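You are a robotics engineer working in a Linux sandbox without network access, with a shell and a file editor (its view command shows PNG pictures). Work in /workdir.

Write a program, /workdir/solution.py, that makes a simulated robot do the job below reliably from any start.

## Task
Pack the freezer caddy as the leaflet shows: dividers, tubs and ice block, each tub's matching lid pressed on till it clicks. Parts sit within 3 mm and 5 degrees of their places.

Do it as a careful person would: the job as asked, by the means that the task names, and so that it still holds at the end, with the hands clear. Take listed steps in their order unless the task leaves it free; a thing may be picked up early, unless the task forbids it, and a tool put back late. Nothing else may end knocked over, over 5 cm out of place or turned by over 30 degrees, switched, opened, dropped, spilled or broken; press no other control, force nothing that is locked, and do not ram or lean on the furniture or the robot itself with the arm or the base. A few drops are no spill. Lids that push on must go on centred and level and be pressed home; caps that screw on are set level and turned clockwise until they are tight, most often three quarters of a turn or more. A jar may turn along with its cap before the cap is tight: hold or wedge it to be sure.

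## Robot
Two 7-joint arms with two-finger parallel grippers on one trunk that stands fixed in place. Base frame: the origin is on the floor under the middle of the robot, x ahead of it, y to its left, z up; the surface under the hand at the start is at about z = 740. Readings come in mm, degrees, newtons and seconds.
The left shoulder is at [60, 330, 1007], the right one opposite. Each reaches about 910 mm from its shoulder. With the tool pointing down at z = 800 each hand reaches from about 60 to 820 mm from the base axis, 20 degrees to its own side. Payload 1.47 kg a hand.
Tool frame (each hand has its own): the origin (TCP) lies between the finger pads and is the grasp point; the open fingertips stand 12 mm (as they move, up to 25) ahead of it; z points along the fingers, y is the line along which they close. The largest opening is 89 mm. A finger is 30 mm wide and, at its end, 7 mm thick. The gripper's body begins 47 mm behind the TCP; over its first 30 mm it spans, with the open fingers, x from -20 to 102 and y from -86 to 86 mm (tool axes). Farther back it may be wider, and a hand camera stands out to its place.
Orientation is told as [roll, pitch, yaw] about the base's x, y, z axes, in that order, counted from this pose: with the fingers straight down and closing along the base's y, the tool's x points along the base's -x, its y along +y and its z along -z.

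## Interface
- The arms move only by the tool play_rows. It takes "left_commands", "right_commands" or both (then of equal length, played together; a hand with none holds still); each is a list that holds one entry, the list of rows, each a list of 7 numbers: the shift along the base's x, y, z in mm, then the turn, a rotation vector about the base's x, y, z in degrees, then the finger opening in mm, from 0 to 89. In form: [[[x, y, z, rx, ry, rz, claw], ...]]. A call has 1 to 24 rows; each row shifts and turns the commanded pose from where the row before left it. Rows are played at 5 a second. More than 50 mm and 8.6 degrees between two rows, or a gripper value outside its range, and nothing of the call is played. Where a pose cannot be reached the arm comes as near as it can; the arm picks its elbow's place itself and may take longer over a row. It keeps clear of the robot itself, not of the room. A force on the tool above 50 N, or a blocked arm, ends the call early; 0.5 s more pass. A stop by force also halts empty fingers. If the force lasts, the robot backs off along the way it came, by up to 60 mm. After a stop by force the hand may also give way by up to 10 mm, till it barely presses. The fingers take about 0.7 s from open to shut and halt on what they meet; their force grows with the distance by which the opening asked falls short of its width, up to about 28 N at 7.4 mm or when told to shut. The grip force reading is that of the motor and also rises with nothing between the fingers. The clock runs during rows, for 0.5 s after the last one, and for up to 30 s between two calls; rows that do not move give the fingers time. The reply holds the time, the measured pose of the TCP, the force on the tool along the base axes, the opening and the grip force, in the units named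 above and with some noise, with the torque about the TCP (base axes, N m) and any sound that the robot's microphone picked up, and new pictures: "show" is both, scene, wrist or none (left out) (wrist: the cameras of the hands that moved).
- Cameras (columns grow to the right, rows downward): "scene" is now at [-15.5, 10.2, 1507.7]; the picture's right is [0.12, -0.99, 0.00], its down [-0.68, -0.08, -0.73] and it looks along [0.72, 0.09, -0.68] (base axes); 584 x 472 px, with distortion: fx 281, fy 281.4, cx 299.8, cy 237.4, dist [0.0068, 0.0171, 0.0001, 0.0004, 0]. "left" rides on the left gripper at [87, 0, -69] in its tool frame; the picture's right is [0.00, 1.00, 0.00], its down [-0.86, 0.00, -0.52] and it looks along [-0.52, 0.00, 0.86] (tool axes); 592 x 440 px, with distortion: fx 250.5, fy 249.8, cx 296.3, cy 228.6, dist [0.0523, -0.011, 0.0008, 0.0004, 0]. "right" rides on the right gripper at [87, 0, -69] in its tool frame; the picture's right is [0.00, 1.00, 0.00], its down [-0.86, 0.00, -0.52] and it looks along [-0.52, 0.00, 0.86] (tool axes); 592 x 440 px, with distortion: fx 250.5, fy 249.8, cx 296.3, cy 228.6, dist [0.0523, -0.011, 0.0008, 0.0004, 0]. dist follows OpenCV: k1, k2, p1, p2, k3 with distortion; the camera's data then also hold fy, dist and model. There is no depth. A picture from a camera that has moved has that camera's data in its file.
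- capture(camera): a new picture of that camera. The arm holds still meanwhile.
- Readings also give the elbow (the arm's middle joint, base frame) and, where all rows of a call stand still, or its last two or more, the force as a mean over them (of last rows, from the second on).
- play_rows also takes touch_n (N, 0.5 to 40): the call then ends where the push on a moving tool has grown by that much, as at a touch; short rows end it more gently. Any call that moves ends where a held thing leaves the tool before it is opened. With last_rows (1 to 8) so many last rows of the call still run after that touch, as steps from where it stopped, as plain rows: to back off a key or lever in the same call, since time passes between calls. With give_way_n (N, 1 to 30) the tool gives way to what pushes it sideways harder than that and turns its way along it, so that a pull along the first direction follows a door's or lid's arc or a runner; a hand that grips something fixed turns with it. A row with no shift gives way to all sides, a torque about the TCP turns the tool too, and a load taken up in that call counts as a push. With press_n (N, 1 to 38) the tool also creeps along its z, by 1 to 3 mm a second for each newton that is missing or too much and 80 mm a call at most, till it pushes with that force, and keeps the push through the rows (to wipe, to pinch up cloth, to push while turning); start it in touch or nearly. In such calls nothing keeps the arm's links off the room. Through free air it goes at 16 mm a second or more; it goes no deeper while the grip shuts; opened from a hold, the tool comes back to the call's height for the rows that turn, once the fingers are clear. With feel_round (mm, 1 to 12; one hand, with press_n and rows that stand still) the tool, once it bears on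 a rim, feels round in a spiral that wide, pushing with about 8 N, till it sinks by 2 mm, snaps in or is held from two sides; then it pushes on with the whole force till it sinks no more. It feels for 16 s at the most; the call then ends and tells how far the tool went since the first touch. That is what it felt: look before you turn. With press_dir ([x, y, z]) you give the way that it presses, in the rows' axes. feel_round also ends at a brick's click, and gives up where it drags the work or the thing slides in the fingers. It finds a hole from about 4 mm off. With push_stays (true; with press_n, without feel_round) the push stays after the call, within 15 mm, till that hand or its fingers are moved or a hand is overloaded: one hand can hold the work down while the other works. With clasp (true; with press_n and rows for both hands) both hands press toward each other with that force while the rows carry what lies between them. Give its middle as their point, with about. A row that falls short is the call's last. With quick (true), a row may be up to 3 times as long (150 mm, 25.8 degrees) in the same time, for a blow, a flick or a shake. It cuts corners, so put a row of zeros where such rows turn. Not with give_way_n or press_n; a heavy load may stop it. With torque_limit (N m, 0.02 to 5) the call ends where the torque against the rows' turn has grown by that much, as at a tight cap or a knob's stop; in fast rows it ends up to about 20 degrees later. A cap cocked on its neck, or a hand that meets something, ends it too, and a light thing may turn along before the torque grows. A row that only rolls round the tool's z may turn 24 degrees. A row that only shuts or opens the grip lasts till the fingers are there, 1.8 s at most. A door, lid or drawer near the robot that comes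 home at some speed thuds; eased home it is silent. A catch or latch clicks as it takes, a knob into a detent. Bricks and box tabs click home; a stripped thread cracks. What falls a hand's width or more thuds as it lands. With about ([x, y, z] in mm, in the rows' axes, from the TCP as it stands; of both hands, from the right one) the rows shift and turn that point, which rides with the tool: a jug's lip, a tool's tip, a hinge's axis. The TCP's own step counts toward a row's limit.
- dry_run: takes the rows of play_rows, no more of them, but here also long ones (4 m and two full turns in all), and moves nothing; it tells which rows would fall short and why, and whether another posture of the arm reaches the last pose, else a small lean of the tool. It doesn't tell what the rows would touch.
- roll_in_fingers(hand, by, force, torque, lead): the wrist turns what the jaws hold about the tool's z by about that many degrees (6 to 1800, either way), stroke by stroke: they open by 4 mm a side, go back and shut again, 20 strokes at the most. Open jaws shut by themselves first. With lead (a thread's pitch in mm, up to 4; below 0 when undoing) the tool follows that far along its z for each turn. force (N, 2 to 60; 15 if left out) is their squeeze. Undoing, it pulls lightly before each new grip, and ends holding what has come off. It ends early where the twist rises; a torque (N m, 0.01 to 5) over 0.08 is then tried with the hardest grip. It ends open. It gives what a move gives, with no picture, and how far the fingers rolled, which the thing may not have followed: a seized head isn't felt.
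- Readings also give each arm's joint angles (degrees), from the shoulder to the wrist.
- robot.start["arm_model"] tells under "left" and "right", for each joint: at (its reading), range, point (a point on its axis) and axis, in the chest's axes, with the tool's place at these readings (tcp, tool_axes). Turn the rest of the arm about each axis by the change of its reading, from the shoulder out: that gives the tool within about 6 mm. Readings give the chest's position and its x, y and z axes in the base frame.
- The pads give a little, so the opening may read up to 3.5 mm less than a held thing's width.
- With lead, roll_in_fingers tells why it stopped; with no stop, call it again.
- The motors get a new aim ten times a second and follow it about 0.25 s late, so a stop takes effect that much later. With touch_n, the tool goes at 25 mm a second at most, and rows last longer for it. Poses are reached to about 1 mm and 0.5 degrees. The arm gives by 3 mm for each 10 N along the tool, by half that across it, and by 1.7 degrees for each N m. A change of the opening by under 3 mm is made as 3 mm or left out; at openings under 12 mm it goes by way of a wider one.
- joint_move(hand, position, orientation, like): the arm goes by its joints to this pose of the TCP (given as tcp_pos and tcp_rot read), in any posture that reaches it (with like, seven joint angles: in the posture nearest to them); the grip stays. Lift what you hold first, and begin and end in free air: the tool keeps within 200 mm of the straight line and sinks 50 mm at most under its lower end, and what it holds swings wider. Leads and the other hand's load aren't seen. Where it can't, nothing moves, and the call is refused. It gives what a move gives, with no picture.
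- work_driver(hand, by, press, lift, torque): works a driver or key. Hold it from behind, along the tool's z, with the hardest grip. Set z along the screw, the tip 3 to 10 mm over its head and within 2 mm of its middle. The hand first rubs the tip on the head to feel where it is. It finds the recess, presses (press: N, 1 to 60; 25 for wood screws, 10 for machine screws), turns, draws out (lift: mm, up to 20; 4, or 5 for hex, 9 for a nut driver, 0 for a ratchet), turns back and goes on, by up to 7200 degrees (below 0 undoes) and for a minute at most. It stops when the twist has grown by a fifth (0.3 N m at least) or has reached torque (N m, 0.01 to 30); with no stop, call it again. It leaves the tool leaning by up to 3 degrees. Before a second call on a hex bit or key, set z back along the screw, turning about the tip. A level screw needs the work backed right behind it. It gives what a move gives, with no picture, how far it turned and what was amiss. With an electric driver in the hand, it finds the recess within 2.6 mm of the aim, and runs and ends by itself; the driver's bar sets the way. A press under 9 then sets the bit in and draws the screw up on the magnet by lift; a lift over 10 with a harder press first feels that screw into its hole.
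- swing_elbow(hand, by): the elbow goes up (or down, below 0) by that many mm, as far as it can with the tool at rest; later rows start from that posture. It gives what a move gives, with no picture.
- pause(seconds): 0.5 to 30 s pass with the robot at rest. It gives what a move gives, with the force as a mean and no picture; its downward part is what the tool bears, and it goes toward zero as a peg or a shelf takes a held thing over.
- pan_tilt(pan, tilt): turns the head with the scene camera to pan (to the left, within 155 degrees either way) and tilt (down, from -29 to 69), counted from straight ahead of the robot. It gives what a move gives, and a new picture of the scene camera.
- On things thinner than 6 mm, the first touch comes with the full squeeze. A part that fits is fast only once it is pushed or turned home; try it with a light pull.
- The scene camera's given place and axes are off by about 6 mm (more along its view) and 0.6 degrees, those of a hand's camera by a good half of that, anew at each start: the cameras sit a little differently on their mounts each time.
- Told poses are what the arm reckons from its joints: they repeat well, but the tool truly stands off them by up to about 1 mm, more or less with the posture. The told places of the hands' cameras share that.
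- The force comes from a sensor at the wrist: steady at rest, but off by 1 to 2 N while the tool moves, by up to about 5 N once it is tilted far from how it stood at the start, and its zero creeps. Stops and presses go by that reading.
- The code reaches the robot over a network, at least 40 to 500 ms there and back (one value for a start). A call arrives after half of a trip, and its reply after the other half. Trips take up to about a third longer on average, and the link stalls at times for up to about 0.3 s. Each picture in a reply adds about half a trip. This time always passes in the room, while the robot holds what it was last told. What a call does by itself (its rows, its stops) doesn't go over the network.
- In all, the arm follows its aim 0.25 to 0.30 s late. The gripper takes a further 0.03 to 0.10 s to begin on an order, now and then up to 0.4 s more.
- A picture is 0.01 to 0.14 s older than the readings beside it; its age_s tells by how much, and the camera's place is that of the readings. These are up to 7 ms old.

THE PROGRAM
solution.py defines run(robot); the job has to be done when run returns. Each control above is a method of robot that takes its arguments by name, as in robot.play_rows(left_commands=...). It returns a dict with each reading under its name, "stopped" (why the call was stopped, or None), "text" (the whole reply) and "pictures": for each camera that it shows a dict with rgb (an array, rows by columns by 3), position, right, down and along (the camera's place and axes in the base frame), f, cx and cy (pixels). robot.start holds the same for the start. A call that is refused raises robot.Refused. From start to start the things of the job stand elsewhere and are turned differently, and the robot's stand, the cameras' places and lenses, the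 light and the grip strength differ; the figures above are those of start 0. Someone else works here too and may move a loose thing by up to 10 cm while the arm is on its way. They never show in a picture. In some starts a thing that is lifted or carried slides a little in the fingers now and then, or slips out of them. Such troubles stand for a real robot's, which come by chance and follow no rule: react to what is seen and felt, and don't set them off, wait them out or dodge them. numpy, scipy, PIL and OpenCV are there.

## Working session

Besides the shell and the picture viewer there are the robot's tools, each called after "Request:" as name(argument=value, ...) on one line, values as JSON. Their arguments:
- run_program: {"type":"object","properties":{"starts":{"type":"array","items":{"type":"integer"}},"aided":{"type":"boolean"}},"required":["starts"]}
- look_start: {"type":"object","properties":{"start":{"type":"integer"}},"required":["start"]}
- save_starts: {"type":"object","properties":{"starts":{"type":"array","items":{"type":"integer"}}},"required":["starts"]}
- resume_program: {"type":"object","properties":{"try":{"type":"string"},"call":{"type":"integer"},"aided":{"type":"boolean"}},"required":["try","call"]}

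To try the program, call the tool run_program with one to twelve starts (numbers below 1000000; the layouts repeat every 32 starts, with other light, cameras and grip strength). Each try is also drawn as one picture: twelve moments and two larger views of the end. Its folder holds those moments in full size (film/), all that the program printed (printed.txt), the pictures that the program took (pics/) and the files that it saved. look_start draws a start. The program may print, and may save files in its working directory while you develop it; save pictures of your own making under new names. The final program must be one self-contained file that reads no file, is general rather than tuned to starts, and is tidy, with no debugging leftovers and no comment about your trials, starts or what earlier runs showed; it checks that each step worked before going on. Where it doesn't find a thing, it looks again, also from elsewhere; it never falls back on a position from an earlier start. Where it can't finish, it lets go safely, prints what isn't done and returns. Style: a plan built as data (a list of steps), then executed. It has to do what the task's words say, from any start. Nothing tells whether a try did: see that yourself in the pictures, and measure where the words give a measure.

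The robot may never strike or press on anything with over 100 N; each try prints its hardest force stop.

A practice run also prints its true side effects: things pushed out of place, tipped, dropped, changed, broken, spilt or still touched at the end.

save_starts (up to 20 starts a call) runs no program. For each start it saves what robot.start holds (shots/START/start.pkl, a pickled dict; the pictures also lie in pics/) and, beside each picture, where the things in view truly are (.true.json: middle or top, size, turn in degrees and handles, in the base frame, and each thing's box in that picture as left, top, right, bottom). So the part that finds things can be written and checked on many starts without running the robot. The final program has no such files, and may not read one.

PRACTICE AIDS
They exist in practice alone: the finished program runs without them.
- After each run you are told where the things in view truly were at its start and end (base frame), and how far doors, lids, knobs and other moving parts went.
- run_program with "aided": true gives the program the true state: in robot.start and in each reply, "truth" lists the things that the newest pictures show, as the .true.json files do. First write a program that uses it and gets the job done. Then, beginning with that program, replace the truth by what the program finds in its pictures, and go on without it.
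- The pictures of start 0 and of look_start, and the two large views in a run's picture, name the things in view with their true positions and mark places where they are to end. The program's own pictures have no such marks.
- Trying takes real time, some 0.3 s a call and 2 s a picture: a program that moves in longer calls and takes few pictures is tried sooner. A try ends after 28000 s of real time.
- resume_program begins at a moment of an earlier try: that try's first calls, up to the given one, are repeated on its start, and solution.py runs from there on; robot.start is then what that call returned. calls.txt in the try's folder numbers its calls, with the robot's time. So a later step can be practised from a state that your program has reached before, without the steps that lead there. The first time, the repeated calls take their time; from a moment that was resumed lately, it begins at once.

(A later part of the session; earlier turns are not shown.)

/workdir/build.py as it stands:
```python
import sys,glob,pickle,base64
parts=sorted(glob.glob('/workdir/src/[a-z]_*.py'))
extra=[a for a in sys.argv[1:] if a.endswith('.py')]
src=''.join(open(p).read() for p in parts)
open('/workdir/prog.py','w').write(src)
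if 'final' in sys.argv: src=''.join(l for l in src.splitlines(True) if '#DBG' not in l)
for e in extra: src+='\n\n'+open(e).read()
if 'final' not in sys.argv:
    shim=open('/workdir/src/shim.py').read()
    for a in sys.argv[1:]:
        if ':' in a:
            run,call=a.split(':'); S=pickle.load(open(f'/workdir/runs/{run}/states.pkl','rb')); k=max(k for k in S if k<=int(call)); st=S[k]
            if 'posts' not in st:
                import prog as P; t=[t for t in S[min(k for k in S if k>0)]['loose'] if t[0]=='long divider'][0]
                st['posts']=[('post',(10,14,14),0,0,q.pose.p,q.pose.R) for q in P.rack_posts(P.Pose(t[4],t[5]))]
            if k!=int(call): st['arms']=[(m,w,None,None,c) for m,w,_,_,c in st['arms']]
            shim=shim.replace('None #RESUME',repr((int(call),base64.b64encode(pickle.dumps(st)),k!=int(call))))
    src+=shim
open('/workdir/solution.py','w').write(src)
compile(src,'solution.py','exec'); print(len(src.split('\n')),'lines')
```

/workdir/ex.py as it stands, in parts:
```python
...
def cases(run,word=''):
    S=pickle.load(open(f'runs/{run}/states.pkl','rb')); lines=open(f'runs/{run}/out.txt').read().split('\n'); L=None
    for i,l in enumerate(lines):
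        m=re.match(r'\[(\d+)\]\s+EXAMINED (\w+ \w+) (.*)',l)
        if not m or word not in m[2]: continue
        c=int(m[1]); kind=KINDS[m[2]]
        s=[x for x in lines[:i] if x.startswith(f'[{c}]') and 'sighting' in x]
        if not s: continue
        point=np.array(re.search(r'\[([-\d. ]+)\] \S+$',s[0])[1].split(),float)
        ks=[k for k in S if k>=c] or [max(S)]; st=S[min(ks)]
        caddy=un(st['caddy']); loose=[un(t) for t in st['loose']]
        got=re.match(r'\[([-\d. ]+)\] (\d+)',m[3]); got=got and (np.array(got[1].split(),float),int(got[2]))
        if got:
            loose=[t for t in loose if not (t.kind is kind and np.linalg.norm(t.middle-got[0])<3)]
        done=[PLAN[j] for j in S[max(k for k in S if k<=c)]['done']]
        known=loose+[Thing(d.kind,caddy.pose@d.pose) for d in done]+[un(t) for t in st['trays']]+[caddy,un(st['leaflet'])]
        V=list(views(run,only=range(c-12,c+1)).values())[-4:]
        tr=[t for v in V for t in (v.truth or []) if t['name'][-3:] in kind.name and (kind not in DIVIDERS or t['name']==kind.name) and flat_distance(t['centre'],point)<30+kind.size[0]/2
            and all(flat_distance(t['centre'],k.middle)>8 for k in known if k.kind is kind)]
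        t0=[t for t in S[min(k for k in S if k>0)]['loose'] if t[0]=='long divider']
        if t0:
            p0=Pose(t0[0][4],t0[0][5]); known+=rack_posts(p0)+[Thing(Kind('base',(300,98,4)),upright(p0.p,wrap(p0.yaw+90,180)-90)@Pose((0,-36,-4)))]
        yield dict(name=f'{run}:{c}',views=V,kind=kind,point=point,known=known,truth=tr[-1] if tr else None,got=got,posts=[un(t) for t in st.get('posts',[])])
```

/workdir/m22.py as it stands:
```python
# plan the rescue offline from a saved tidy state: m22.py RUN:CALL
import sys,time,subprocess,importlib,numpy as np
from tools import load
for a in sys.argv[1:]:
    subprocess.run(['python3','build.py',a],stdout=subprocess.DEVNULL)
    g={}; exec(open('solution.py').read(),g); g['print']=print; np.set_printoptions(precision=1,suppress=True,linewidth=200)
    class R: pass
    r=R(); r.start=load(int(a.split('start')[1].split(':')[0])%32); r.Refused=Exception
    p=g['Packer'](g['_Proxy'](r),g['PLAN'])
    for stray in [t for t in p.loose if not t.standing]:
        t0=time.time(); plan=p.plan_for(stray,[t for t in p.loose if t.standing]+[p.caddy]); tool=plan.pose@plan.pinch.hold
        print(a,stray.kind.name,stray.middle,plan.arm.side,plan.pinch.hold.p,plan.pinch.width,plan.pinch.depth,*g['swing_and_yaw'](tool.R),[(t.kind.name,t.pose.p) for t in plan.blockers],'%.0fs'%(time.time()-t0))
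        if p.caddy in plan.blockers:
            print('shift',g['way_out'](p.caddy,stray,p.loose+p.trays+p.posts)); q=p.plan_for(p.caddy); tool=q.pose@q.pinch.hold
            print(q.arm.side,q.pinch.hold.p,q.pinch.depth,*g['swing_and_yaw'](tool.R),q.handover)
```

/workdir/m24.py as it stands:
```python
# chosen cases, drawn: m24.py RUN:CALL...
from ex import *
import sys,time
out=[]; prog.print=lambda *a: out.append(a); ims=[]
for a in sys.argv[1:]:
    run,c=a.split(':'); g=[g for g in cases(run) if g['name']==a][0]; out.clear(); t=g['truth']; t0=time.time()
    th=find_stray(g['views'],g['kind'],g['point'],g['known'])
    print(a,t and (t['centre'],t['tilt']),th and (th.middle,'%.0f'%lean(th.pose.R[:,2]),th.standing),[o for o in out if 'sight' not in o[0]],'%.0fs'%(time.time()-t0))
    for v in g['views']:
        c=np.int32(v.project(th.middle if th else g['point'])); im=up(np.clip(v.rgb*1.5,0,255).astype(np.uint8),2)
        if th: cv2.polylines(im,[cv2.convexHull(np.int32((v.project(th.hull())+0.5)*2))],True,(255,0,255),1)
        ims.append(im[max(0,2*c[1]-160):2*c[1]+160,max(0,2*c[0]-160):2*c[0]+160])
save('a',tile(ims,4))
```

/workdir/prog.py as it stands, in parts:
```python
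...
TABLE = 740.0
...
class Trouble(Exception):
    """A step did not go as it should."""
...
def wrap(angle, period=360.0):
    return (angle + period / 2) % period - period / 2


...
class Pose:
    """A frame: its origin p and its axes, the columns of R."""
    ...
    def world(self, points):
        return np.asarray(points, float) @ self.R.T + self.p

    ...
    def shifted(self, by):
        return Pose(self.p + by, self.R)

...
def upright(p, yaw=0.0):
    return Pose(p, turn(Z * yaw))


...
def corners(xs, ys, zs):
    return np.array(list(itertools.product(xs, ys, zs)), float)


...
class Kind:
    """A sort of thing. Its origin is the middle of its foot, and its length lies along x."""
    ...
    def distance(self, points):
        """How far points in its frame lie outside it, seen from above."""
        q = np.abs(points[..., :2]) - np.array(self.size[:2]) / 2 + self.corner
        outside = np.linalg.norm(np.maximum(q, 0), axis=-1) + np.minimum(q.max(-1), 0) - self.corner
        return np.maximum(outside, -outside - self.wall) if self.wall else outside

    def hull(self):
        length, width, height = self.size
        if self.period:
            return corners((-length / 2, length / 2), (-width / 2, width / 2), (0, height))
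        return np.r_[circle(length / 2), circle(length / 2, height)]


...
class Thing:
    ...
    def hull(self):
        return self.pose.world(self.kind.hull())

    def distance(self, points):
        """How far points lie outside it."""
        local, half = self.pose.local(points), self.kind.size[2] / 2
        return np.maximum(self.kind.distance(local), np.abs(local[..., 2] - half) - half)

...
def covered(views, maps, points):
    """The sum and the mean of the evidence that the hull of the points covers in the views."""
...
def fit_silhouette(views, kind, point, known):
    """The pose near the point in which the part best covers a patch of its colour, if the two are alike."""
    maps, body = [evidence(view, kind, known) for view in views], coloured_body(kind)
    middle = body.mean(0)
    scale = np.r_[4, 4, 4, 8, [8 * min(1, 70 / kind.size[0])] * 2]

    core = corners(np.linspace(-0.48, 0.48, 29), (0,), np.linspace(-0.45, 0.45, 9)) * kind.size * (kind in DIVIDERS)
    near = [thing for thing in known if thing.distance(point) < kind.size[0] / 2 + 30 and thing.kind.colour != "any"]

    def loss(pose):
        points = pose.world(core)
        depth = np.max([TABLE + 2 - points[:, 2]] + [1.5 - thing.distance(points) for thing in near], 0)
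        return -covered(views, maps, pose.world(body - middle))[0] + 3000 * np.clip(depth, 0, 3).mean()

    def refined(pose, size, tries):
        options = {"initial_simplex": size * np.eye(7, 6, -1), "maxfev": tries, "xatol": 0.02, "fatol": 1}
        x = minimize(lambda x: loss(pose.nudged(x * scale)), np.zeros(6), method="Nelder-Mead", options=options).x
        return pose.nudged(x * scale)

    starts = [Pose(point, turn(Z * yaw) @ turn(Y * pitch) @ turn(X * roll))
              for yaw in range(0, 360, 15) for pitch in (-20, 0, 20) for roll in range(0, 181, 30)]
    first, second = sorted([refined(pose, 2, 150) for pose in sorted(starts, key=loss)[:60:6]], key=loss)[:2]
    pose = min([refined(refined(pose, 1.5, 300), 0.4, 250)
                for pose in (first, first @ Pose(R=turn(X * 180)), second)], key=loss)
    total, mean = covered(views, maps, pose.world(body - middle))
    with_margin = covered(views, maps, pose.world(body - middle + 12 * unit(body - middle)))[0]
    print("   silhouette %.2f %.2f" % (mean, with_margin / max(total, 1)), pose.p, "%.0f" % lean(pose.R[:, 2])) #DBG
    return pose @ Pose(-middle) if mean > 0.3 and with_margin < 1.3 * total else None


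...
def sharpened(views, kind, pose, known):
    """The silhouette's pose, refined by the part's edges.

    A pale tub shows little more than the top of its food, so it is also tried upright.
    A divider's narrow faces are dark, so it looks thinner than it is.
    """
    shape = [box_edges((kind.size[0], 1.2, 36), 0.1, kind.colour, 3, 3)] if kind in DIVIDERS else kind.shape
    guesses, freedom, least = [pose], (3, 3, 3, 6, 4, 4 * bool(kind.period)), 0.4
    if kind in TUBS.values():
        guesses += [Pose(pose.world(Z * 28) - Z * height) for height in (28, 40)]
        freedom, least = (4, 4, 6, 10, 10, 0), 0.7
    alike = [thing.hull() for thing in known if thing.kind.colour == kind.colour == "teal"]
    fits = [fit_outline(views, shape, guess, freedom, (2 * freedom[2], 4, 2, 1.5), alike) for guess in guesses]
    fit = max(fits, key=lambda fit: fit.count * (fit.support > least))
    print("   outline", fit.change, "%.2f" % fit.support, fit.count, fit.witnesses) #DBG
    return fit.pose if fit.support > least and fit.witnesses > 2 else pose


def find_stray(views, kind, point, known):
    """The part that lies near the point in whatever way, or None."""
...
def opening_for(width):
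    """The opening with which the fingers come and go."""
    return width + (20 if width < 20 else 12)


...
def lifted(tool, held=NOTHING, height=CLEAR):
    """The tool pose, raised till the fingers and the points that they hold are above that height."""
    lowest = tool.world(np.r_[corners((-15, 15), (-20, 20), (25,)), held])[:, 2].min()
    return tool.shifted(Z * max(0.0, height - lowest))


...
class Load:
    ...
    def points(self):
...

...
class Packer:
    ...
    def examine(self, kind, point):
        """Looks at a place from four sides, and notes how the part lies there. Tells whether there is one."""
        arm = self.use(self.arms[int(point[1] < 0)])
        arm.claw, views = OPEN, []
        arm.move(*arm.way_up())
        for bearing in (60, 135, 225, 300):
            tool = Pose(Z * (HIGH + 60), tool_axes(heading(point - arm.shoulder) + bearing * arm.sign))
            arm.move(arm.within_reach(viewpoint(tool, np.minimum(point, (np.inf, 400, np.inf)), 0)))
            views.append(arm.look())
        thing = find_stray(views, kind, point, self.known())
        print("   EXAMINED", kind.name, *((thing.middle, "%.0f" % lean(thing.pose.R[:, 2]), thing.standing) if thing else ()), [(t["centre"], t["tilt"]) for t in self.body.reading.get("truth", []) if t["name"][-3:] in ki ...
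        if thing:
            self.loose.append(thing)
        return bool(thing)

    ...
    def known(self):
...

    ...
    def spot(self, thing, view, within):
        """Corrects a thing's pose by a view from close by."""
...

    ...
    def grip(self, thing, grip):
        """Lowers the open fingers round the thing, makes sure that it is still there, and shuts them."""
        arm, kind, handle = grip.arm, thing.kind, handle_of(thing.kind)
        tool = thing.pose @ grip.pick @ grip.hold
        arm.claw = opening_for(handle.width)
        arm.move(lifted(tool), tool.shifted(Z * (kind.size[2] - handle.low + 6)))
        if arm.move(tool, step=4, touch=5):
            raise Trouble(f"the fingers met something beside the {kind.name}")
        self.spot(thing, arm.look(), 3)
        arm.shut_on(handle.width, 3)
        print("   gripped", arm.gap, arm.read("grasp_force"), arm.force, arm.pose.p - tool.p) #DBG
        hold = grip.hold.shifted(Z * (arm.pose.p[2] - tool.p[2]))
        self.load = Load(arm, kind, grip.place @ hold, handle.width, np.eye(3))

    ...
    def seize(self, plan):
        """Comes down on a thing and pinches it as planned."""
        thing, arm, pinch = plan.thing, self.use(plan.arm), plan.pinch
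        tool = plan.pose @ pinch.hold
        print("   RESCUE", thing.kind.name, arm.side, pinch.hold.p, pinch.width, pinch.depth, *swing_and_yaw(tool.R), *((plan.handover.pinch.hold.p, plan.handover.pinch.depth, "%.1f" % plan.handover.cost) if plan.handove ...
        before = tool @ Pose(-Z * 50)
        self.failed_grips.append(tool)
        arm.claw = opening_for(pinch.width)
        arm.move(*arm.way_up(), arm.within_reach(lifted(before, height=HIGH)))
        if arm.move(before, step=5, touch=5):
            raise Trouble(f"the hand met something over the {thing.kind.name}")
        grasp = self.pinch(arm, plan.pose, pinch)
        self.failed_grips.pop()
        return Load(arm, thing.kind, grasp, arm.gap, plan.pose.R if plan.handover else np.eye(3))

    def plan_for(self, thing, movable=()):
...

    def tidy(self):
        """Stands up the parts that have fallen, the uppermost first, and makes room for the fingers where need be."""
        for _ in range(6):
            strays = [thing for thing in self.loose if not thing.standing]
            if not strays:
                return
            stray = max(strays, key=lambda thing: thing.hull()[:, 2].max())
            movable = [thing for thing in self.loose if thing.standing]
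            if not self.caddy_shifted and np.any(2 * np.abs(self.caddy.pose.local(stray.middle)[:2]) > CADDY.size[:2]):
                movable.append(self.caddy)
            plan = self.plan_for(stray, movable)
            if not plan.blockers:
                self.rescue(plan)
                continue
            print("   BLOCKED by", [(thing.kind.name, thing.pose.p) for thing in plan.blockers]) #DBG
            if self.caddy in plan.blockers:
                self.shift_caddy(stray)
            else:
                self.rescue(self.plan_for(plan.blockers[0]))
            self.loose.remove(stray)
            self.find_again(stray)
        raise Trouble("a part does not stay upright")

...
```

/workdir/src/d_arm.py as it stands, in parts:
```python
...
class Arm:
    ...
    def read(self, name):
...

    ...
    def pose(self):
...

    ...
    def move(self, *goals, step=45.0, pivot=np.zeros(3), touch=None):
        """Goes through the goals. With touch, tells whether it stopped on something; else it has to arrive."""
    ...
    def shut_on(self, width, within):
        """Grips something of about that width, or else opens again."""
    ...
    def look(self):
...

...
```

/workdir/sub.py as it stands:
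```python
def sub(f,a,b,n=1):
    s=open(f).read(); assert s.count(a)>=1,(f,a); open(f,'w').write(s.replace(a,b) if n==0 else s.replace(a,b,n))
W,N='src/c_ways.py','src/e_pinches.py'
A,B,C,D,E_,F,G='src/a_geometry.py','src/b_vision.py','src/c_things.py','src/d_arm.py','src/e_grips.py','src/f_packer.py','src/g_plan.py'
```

View /workdir/view/a.png

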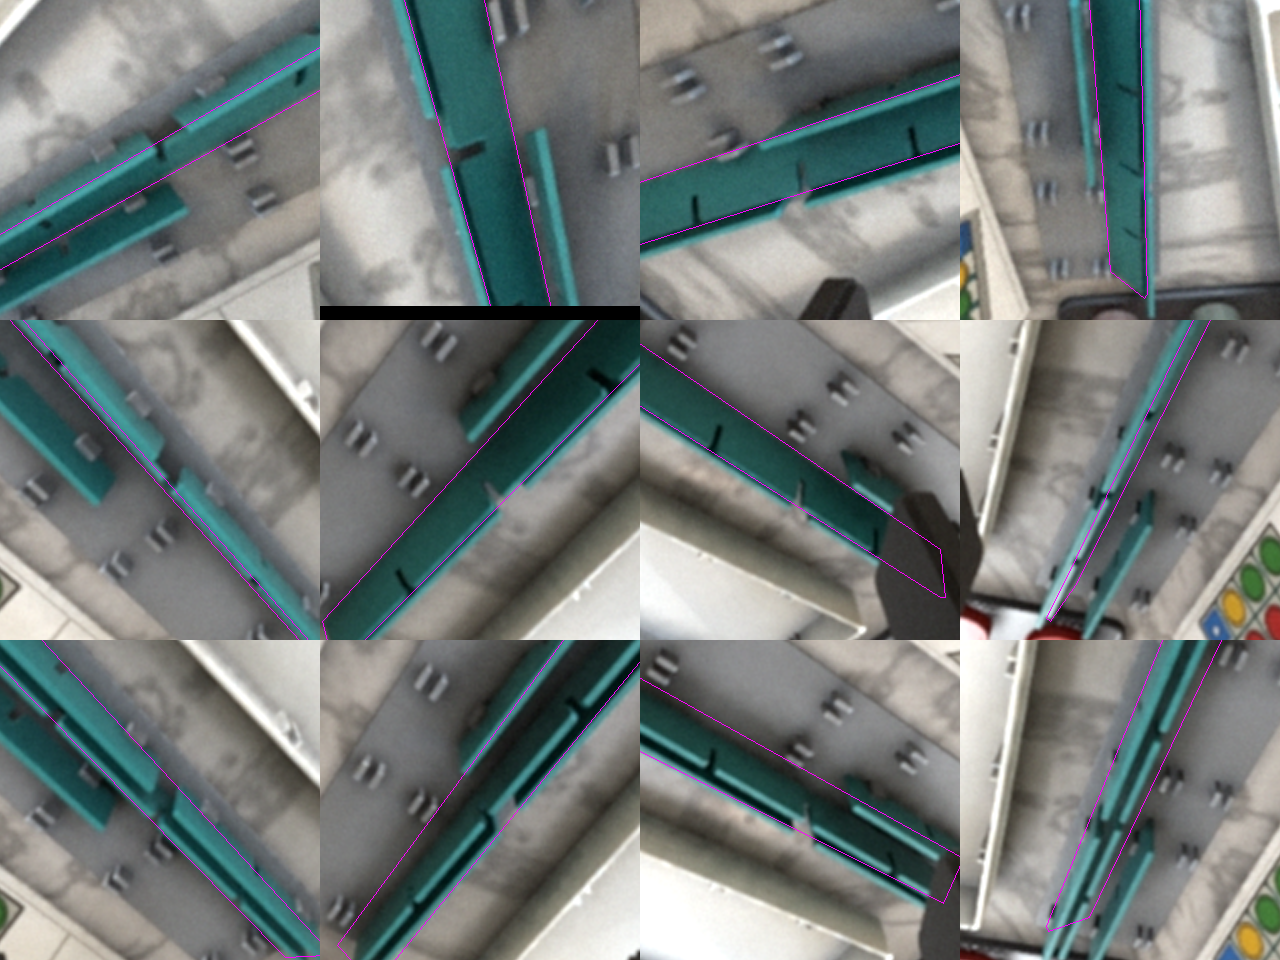

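```bash
cd /workdir && python3 - <<'E'
from sub import *
s=open(W).read()
a=s.index('    core = corners('); b=s.index('    def refined(')
s=s[:a]+'''    plate = corners(np.linspace(-0.48, 0.48, 29), (0,), np.linspace(-0.45, 0.45, 9)) * kind.size
    near = [thing for thing in known if thing.distance(point) < kind.size[0] / 2 + 30]

    def overlap(points):
        depths = [TABLE + 2 - points[:, 2]] + [1.5 - thing.distance(points) for thing in near]
        return np.clip(np.max(depths, 0), 0, 3).mean()

    def loss(pose):
        clash = 3000 * overlap(pose.world(plate)) if kind in DIVIDERS else 0
        return clash - covered(views, maps, pose.world(body - middle))[0]

'''+s[b:]
s=s.replace('''    """The pose near the point in which the part best covers a patch of its colour, if the two are alike."""
''','''    """The pose near the point in which the part best covers a patch of its colour, if the two are alike.

    A divider among others is partly hidden, so it also has to keep out of the table and the things around.
    """
''')
s=s.replace('''    alike = [thing.hull() for thing in known if thing.kind.colour == kind.colour == "teal"]
''','''    alike = [thing.hull() for thing in known if kind in DIVIDERS and thing.kind in DIVIDERS]
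''')
open(W,'w').write(s)
sub('ex.py',"+[Thing(Kind('base',(300,98,4)),upright(p0.p,wrap(p0.yaw+90,180)-90)@Pose((0,-36,-4)))]","")
sub(F,"thing = find_stray(views, kind, point, self.known())","thing = find_stray(views, kind, point, self.known() + self.posts)")
sub(F,'''        arm.claw = opening_for(handle.width)
        arm.move(lifted(tool), tool.shifted(Z * (kind.size[2] - handle.low + 6)))
        if arm.move(tool, step=4, touch=5):
            raise Trouble(f"the fingers met something beside the {kind.name}")
        self.spot(thing, arm.look(), 3)
        arm.shut_on(handle.width, 3)
''','''        self.failed_grips.append(tool)
        arm.claw = opening_for(handle.width)
        arm.move(lifted(tool), tool.shifted(Z * (kind.size[2] - handle.low + 6)))
        if arm.move(tool, step=4, touch=5):
            raise Trouble(f"the fingers met something beside the {kind.name}")
        self.spot(thing, arm.look(), 3)
        arm.shut_on(handle.width, min(3, handle.width / 2))
        self.failed_grips.pop()
''')
sub(F,'''            strays = [thing for thing in self.loose if not thing.standing]
''','''            strays = [thing for thing in self.loose if not thing.standing or self.resisted(thing)]
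''')
sub(F,'''    def tidy(self):''','''    def resisted(self, thing):
        """Whether a grip has failed on the thing where it is now."""
        return any(thing.distance(tool.world(Z * 20)) < 0 for tool in self.failed_grips)

    def tidy(self):''')
sub(F,"movable = [thing for thing in self.loose if thing.standing]","movable = [thing for thing in self.loose if thing.standing and thing is not stray]")
E
python3 build.py >/dev/null; python3 m24.py 021_start3:97 024_start106:118 021_start0:98 | cut -c1-250; python3 m22.py 024_start110:213
```

```text
021_start3:97 ([723.0, 47.0, 758.0], 47) (array([721.66,  44.95, 757.24]), '49', False) [('   silhouette 0.93 0.94', array([722.56,  43.93, 758.22]), '39'), ('   outline', array([-1.05,  1.67,  0.1 ,  9.71,  0.34, -0.66]), '0.96', 314, 4), ('   marks
024_start106:118 ([671.0, 142.0, 761.0], 22) (array([672.6 , 140.42, 762.4 ]), '20', False) [('   silhouette 0.86 0.81', array([671.54, 139.27, 759.64]), '167'), ('   outline', array([-1.26,  0.73, -2.3 ,  7.44,  0.15,  0.07]), '0.95', 231, 3), ('   
021_start0:98 ([721.0, 61.0, 762.0], 8) (array([718.65,  59.14, 762.  ]), '0', np.True_) [('   silhouette 0.77 0.84', array([720.06,  57.89, 763.72]), '6'), ('   outline', array([-1.77, -0.03, -7.78, -0.07, -1.65,  0.31]), '0.80', 296, 3), ('   marks
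   rescue costs [8.1 8.2 8.4 9.5 9.7 9.8 9.9 9.9]
024_start110:213 short divider [650.9 172.3 755.6] left [39.   0.  50.6] 4 1.2 [57.3  0.1  0. ] -89.43985866780919 [] 2s
```

```bash
cd /workdir && wc -l src/*.py && cat build.py
```

```text
  134 src/a_geometry.py
  283 src/b_vision.py
  150 src/c_things.py
  151 src/c_ways.py
  246 src/d_arm.py
  113 src/e_grips.py
  151 src/e_pinches.py
  510 src/f_packer.py
   40 src/g_plan.py
   65 src/shim.py
 1843 total
import sys,glob,pickle,base64
parts=sorted(glob.glob('/workdir/src/[a-z]_*.py'))
extra=[a for a in sys.argv[1:] if a.endswith('.py')]
src=''.join(open(p).read() for p in parts)
open('/workdir/prog.py','w').write(src)
if 'final' in sys.argv: src=''.join(l for l in src.splitlines(True) if '#DBG' not in l)
for e in extra: src+='\n\n'+open(e).read()
if 'final' not in sys.argv:
    shim=open('/workdir/src/shim.py').read()
    for a in sys.argv[1:]:
        if ':' in a:
            run,call=a.split(':'); S=pickle.load(open(f'/workdir/runs/{run}/states.pkl','rb')); k=max(k for k in S if k<=int(call)); st=S[k]
            if 'posts' not in st:
                import prog as P; t=[t for t in S[min(k for k in S if k>0)]['loose'] if t[0]=='long divider'][0]
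                st['posts']=[('post',(10,14,14),0,0,q.pose.p,q.pose.R) for q in P.rack_posts(P.Pose(t[4],t[5]))]
            if k!=int(call): st['arms']=[(m,w,None,None,c) for m,w,_,_,c in st['arms']]
            shim=shim.replace('None #RESUME',repr((int(call),base64.b64encode(pickle.dumps(st)),k!=int(call))))
    src+=shim
open('/workdir/solution.py','w').write(src)
compile(src,'solution.py','exec'); print(len(src.split('\n')),'lines')
```

```bash
cd /workdir && cat src/a_geometry.py src/b_vision.py
```

```text
"""Packs the freezer caddy as its leaflet shows: dividers, tubs, lids and ice block.

Lengths are in mm, angles in degrees and forces in N.
"""
import itertools
from collections import Counter
from contextlib import suppress
from dataclasses import dataclass
from functools import lru_cache

import cv2
import numpy as np
from scipy.optimize import least_squares, minimize
from scipy.spatial import cKDTree
from scipy.spatial.transform import Rotation

# ---------------------------------------------------------------- geometry

X, Y, Z = np.eye(3)
NOTHING = np.zeros((0, 3))
FINGERS_DOWN = np.diag([-1.0, 1.0, -1.0])
CAMERA_IN_TOOL = np.array([87.0, 0.0, -69.0])
CAMERA_TILT = 31.0              # tilt of the tool at which its camera looks straight down
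TABLE = 740.0
FLOOR = TABLE + 4.0             # inside the trays, the rack and the caddy
CLEAR = TABLE + 78.0            # above everything that stands on the table
HIGH = TABLE + 145.0            # also above what may have fallen onto the caddy


class Trouble(Exception):
    """A step did not go as it should."""


class FellShort(Trouble):
    """An arm did not get to the pose that it was sent to."""


def turn(vector):
    """The matrix of a rotation vector."""
    return cv2.Rodrigues(np.radians(np.asarray(vector, float)))[0]


def turn_vector(matrix):
    return Rotation.from_matrix(matrix).as_rotvec(degrees=True)


def unit(v):
    return v / np.maximum(np.linalg.norm(v, axis=-1, keepdims=True), 1e-9)


def wrap(angle, period=360.0):
    return (angle + period / 2) % period - period / 2


def heading(v):
    return float(np.degrees(np.arctan2(v[1], v[0])))


def lean(direction):
    """The angle between a direction and straight up."""
    return float(np.degrees(np.arccos(np.clip(direction[2], -1, 1))))


def flat_distance(a, b):
    return float(np.hypot(a[0] - b[0], a[1] - b[1]))


class Pose:
    """A frame: its origin p and its axes, the columns of R."""

    def __init__(self, p=(0, 0, 0), R=np.eye(3)):
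        self.p, self.R = np.array(p, float), np.array(R, float)

    def __matmul__(self, other):
        return Pose(self.world(other.p), self.R @ other.R)

    def inverse(self):
        return Pose(-self.p @ self.R, self.R.T)

    def world(self, points):
        return np.asarray(points, float) @ self.R.T + self.p

    def local(self, points):
        return (np.asarray(points, float) - self.p) @ self.R

    def shifted(self, by):
        return Pose(self.p + by, self.R)

    def nudged(self, x):
        """Shifted by x[:3] and turned by x[3:], both in its own axes."""
        return self @ Pose(x[:3], turn(x[3:]))

    @property
    def yaw(self):
        return heading(self.R[:, 0])


def upright(p, yaw=0.0):
    return Pose(p, turn(Z * yaw))


def tool_axes(yaw, tilt=0.0):
    """Fingers down, turned by yaw, with the camera's side raised by tilt."""
    return turn(Z * yaw) @ turn(Y * tilt) @ FINGERS_DOWN


def camera_over(point, yaw, tilt=CAMERA_TILT):
    """The tool pose that brings the hand's camera to this point."""
    R = tool_axes(yaw, tilt)
    return Pose(point - R @ CAMERA_IN_TOOL, R)


def fingertip(gap):
    """How far the fingertips stand ahead of the TCP; they ride on 55 mm links."""
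    return float(np.sqrt(55.0 ** 2 - (gap / 2 - 9.0) ** 2) - 29.75)


def corners(xs, ys, zs):
    return np.array(list(itertools.product(xs, ys, zs)), float)


def circle(radius, z=0.0, count=24):
    a = np.arange(count) * 2 * np.pi / count
    return np.c_[radius * np.cos(a), radius * np.sin(a), np.full(count, float(z))]


def gripper_hulls(gap):
    """Convex pieces of the gripper, in the tool frame."""
    tip, half = fingertip(gap), gap / 2
    finger = [corners((-15, 15), (half, half + 7), (tip, tip - 39)),
              corners((-9, 9), (half, half + 13), (tip - 7, tip - 40)),
              np.r_[corners((-15, 15), (half + 3, half + 18), (tip - 37,)),
                    corners((-15, 15), (14, half + 48), (tip - 72,))]]
    return finger + [hull * (1, -1, 1) for hull in finger] + [corners((-24, 24), (-50, 50), (-43, -80))]


# ---------------------------------------------------------------- pictures

HUES = {"red": (5, 17), "yellow": (42, 13), "green": (103, 34), "teal": (176, 27), "blue": (215, 13)}


class View:
    """A picture of a hand's camera, with the camera's corrected place."""

    def __init__(self, picture, tool, gap, mount=np.zeros(6), white=np.ones(3)):
        self.rgb = picture["rgb"].astype(np.float32) / np.float32(white)
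        self.K = np.array([[picture["f"], 0, picture["cx"]],
                           [0, picture.get("fy", picture["f"]), picture["cy"]], [0, 0, 1.0]])
        self.dist = np.array(picture.get("dist", np.zeros(5)), float)
        u, _, vt = np.linalg.svd(np.c_[picture["right"], picture["down"], picture["along"]])
        self.told = Pose(picture["position"], u @ vt)
        self.tool, self.gap = tool, gap
        self.maps = {}
        self.remount(mount)

    def remount(self, mount):
        self.camera = self.told.nudged(mount)
        self.free = np.zeros(self.rgb.shape[:2], np.uint8)
        self.free[3:-3, 3:-3] = 1
        self.free = self.without([self.tool.world(hull) for hull in gripper_hulls(self.gap)])

    def without(self, hulls):
        """The mask of usable pixels, less those that the convex hulls cover."""
        covered = np.zeros_like(self.free)
        for hull in hulls:
            cv2.fillConvexPoly(covered, cv2.convexHull(np.int32(np.round(self.project(hull)))), 1)
        return self.free & (1 - cv2.dilate(covered, np.ones((7, 7), np.uint8)))

    def project(self, points):
        q = self.camera.local(points)
        xy = q[..., :2] / np.maximum(q[..., 2:], 1e-3)
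        k1, k2, p1, p2, k3 = self.dist
        r = np.minimum((xy * xy).sum(-1), 3.0)
        x, y = np.clip(xy[..., 0], -20, 20), np.clip(xy[..., 1], -20, 20)
        gain = 1 + r * (k1 + r * (k2 + r * k3))
        return np.stack([self.K[0, 0] * (x * gain + 2 * p1 * x * y + p2 * (r + 2 * x * x)) + self.K[0, 2],
                         self.K[1, 1] * (y * gain + 2 * p2 * x * y + p1 * (r + 2 * y * y)) + self.K[1, 2]], -1)

    def sees(self, points):
        return bool(sample(self.free, self.project(points)).all())

    def channel(self, name):
        """A map in which things of that colour stand out; "white" is brightness."""
        if name not in self.maps:
            r, g, b = cv2.split(cv2.GaussianBlur(self.rgb, (0, 0), 0.7))
            self.maps[name] = {"red": lambda: r - (g + b) / 2, "yellow": lambda: (r + g) / 2 - b,
                               "green": lambda: 1.5 * (g - 0.35 * r - 0.65 * b),
                               "teal": lambda: np.minimum(g, b) - r, "blue": lambda: b - (r + g) / 2,
                               "white": lambda: 80 * np.log((r + g + b) / 3 + 20)}[name]()
        return self.maps[name]

    def coloured(self, name):
        """How surely each pixel has that colour, from 0 to 1."""
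        if "hsv" not in self.maps:
            self.maps["hsv"] = cv2.cvtColor(cv2.GaussianBlur(self.rgb, (0, 0), 1.0), cv2.COLOR_RGB2HSV)
        hue, saturation, value = cv2.split(self.maps["hsv"])
        middle, width = HUES[name]
        least = {"green": 0.1, "teal": 0.2}.get(name, 0.3)
        return (np.clip((width - np.abs(wrap(hue - middle))) / 4 + 0.5, 0, 1)
                * np.clip((saturation * value / (value + 5) - least) / 0.15, 0, 1)).astype(np.float32)

    def tinted(self, name):
        """How surely each pixel has at least a tint of that colour, as food has behind a tub's wall."""
        r, g, b = cv2.split(np.log(cv2.GaussianBlur(self.rgb, (0, 0), 1.2) + 12))
        green, warm = (tint - np.median(tint) for tint in (g - (r + b) / 2, r - b))
        tests = {"red": (-green - 0.055, warm / 4 + 0.02),
                 "yellow": (warm / 5 - 0.055, green + 0.01, warm / 2 - green),
                 "green": (green - 0.045, green - np.abs(warm) / 2 + 0.01)}[name]
        return np.clip(np.min(tests, 0) / 0.04 + 0.5, 0, 1)

    def bright_lines(self):
        """How surely each pixel lies on a thin bright line, from 0 to 1."""
        lines = cv2.morphologyEx(self.channel("white"), cv2.MORPH_TOPHAT, np.ones((9, 9), np.uint8))
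        return np.clip((lines - 2) / 8, 0, 1)


def sample(image, pixels):
    pixels = np.asarray(pixels, np.float32)
    if pixels.ndim == 2:
        return sample(image, pixels[None])[0]
    return cv2.remap(image, pixels[..., 0], pixels[..., 1], cv2.INTER_LINEAR)


class Grid:
    """A level raster, on which pictures are laid out as seen from above."""

    def __init__(self, middle, reach, step):
        self.step, self.low = step, np.asarray(middle[:2], float) - reach
        self.xy = self.low + np.stack(np.meshgrid(*[np.arange(0, 2 * r, step) for r in np.broadcast_to(reach, 2)]), -1)

    def lay(self, view, image, z):
        """The image on the plane at height z, and where on that plane the view sees."""
        pixels = view.project(np.dstack([self.xy, np.full(self.xy.shape[:2], z)]))
        return sample(image, pixels), sample(view.free, pixels) > 0

    def point(self, column, row, z):
        return np.r_[self.low + self.step * np.array([column, row]), z]


# ---------------------------------------------------------------- camera mounts

def texture_matches(views, half=14, search=10):
    """Pairs of views with the rays in which both see the same patches of the table."""
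    grid = Grid(np.mean([view.tool.p for view in views], 0), 280, 1.2)
    layers = []
    for view in views:
        layer, seen = grid.lay(view, view.channel("white"), TABLE)
        inner = cv2.erode(np.uint8(seen), np.ones((2 * (half + search) + 1,) * 2, np.uint8), borderValue=0)
        layers.append((cv2.GaussianBlur(layer, (0, 0), 1.0) - cv2.GaussianBlur(layer, (0, 0), 6), inner > 0))
    matches, wide = [], half + search
    for a, b in itertools.combinations(range(len(views)), 2):
        pairs = []
        for i, j in 20 * np.argwhere((layers[a][1] & layers[b][1])[::20, ::20]):
            patch = layers[a][0][i - half:i + half + 1, j - half:j + half + 1]
            if patch.std() < 0.5:
                continue
            score = cv2.matchTemplate(layers[b][0][i - wide:i + wide + 1, j - wide:j + wide + 1],
                                      patch, cv2.TM_CCOEFF_NORMED)
            _, best, _, (column, row) = cv2.minMaxLoc(score)
            if best < 0.8 or not 0 < min(column, row) <= max(column, row) < 2 * search:
                continue
            w = score[row - 1:row + 2, column - 1:column + 2]
            cross = (w[0, 0] + w[2, 2] - w[0, 2] - w[2, 0]) / 4
            bend = np.array([[w[1, 0] - 2 * best + w[1, 2], cross], [cross, w[0, 1] - 2 * best + w[2, 1]]])
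            if np.linalg.eigvalsh(bend)[1] < -0.02:
                fine = np.linalg.solve(bend, [(w[1, 0] - w[1, 2]) / 2, (w[0, 1] - w[2, 1]) / 2])
                pairs.append((grid.point(j, i, TABLE),
                              grid.point(j + column - search + fine[0], i + row - search + fine[1], TABLE)))
        if pairs:
            here, there = np.array(pairs).transpose(1, 0, 2)
            matches.append((a, b, views[a].camera.local(here), views[b].camera.local(there)))
    return matches


def find_mount(views):
    """How the camera truly sits on the hand: the correction with which all views agree on the table."""
    def on_table(camera, rays):
        d = rays @ camera.R.T
        return camera.p[:2] + d[:, :2] * (TABLE - camera.p[2]) / d[:, 2:]

    def misses(x):
        cameras = [view.told.nudged(x) for view in views]
        return np.concatenate([(on_table(cameras[a], here) - on_table(cameras[b], there)).ravel()
                               for a, b, here, there in matches] + [x / (8, 8, 12, 1, 1, 1)])

    mount = np.zeros(6)
    for scale in (1.5, 0.5):
        matches = texture_matches(views)
        if len(matches) < len(views):
            return None
        mount = least_squares(misses, mount, loss="cauchy", f_scale=scale).x
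        for view in views:
            view.remount(mount)
    return mount if np.median(np.abs(misses(mount))) < 0.7 else None


# ---------------------------------------------------------------- outlines

@dataclass
class Edges:
    """Points on a thing's rounded edges, each between two faces with the normals side and top."""
    points: np.ndarray
    along: np.ndarray
    side: np.ndarray
    top: np.ndarray
    rounding: float
    colour: str
    window: tuple = ()          # the radius and height of a level disc that the points must be seen against

    def outline(self, eye):
        """The points that are on the outline as seen from eye, and their outward normals."""
        out = unit(np.cross(self.along, eye - self.points))
        out *= np.sign((out * (self.side + self.top)).sum(1))[:, None]
        on = ((out * self.side).sum(1) >= 0) & ((out * self.top).sum(1) >= -0.02)
        if self.window:
            rays = self.points - eye
            on &= np.hypot(*(eye + rays * (self.window[1] - eye[2]) / rays[:, 2:]).T[:2]) < self.window[0]
        inner = self.points - self.rounding * (self.side + self.top)
        return (inner + self.rounding * out)[on], self.along[on], out[on]


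def box_edges(size, rounding, colour, pitch, margin=4.0, top_only=False):
    """The edges of a box that stands on the origin."""
    half, rows = np.array(size) / 2, []
    for k, (i, j) in enumerate(((1, 2), (0, 2), (0, 1))):
        reach = max(half[k] - margin, 0.0)
        for t, si, sj in itertools.product(np.linspace(-reach, reach, int(2 * reach / pitch) + 1), (-1, 1), (-1, 1)):
            if not top_only or (j == 2 and sj > 0):
                along, side, top = np.eye(3)[k], si * np.eye(3)[i], sj * np.eye(3)[j]
                rows.append((t * along + (side + top) * half + Z * half[2], along, side, top))
    return Edges(*np.array(rows).transpose(1, 0, 2), rounding, colour)


def ring_edges(radius, levels, rounding, colour, window=(), count=64):
    """Level circles round the origin; each level is (z, 1 for a top edge, -1 for a foot, 0 for a bare disc)."""
    side = np.tile(circle(1, 0, count), (len(levels), 1))
    z, facing = np.repeat(np.array(levels, float), count, 0).T
    return Edges(radius * side + np.outer(z, Z), np.cross(Z, side), side, np.outer(facing, Z), rounding, colour, window)


@dataclass
class Fit:
    pose: Pose
    support: float              # the share of the outline in sight that lies on an edge
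    count: int                  # the number of points on an edge
    witnesses: int              # the number of views that have a fair share of them
    change: np.ndarray          # the shift and turn from the guess
    doubt: np.ndarray           # how far these may be off

    def __bool__(self):
        return self.support > 0.55 and self.count > 15


def edge_points(view, free, edges, pose, reach):
    """Searches the picture across the outline; gives the edges found and the number of points in sight."""
    points, along, out = edges.outline(pose.local(view.camera.p))
    if not len(points):
        return None, 0
    pixels = view.project(pose.world(points))
    tangent = unit(view.project(pose.world(points + 0.2 * along)) - pixels)
    normal = tangent[:, ::-1] * (1, -1)
    scale = ((view.project(pose.world(points + 0.2 * out)) - pixels) * normal).sum(1) / 0.2
    normal *= np.sign(scale)[:, None]
    seen = sample(free, pixels) > 0
    if not seen.any():
        return None, 0
    points, pixels, tangent, normal = points[seen], pixels[seen], tangent[seen], normal[seen]
    span = max(reach * np.median(np.abs(scale[seen])), 2.0)
    steps = np.arange(-np.ceil(span) - 1, np.ceil(span) + 1.1, 0.5)
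    line = pixels[:, None] + normal[:, None] * steps[:, None]
    profile = sum(sample(view.channel(edges.colour), line + k * tangent[:, None]) for k in (-1.5, 0, 1.5)) / 3
    fall = (profile[:, :-4] - profile[:, 4:]) / 2 * (sample(free, line)[:, 2:-2] > 0)
    steps, rows = steps[2:-2], np.arange(len(points))
    best = np.clip((fall * np.exp(-0.5 * (steps / span) ** 2)).argmax(1), 1, len(steps) - 2)
    for _ in range(3):
        best = np.clip(best + np.argmax([fall[rows, best + k] for k in (-1, 0, 1)], 0) - 1, 1, len(steps) - 2)
    before, peak, after = (fall[rows, best + k] for k in (-1, 0, 1))
    good = (peak > max(1.5, 0.2 * np.percentile(peak, 75))) & (peak >= before) & (peak >= after)
    offset = steps[best] + 0.25 * (before - after) / np.minimum(before - 2 * peak + after, -1e-6)
    return (view, points[good], (pixels + normal * offset[:, None])[good], normal[good]), len(points)


def fit_outline(views, shape, guess, freedom, reaches=(6, 3, 1.5), hiding=(), axes=None):
    """Moves a shape (a list of Edges) from the guess till its outline lies on the edges in the views.

    freedom tells how far the guess may be off along and about the axes (its own, if none are given).
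    hiding lists the hulls of things that stand in front.
    """
    freedom, axes = np.array(freedom, float), axes or guess
    basis, offset = np.diag(freedom)[:, freedom > 0], axes.inverse() @ guess
    masks = [view.without(hiding) for view in views]

    def moved(x):
        return axes.nudged(basis @ x) @ offset

    def misses(x):
        pose = moved(x)
        return np.concatenate([((view.project(pose.world(points)) - pixels) * normal).sum(1)
                               for view, points, pixels, normal in found])

    x = np.zeros(basis.shape[1])
    for reach in reaches:
        results = [edge_points(view, mask, edges, moved(x), reach)
                   for view, mask in zip(views, masks) for edges in shape]
        found = [result for result, count in results if count and len(result[1])]
        if sum(len(result[1]) for result in found) < 8:
            return Fit(guess, 0.0, 0, 0, 0 * freedom, freedom)
        for _ in range(5):
            miss = misses(x)
            slope = np.array([misses(x + 1e-3 * e) - miss for e in np.eye(len(x))]).T / 1e-3
            weight = 1 / (1 + (miss / max(0.5, 1.5 * np.median(np.abs(miss)))) ** 2)
            stiffness = slope.T @ (slope * weight[:, None]) + np.eye(len(x))
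            x = x - np.linalg.solve(stiffness, slope.T @ (weight * miss) + x)
    hits = Counter(itertools.compress([view for view, points, _, _ in found for _ in points], np.abs(misses(x)) < 1.2))
    count = sum(hits.values())
    doubt = np.sqrt(np.diag(basis @ np.linalg.inv(stiffness) @ basis.T))
    return Fit(moved(x), count / sum(n for _, n in results), count, sum(n > 15 for n in hits.values()), basis @ x, doubt)
```

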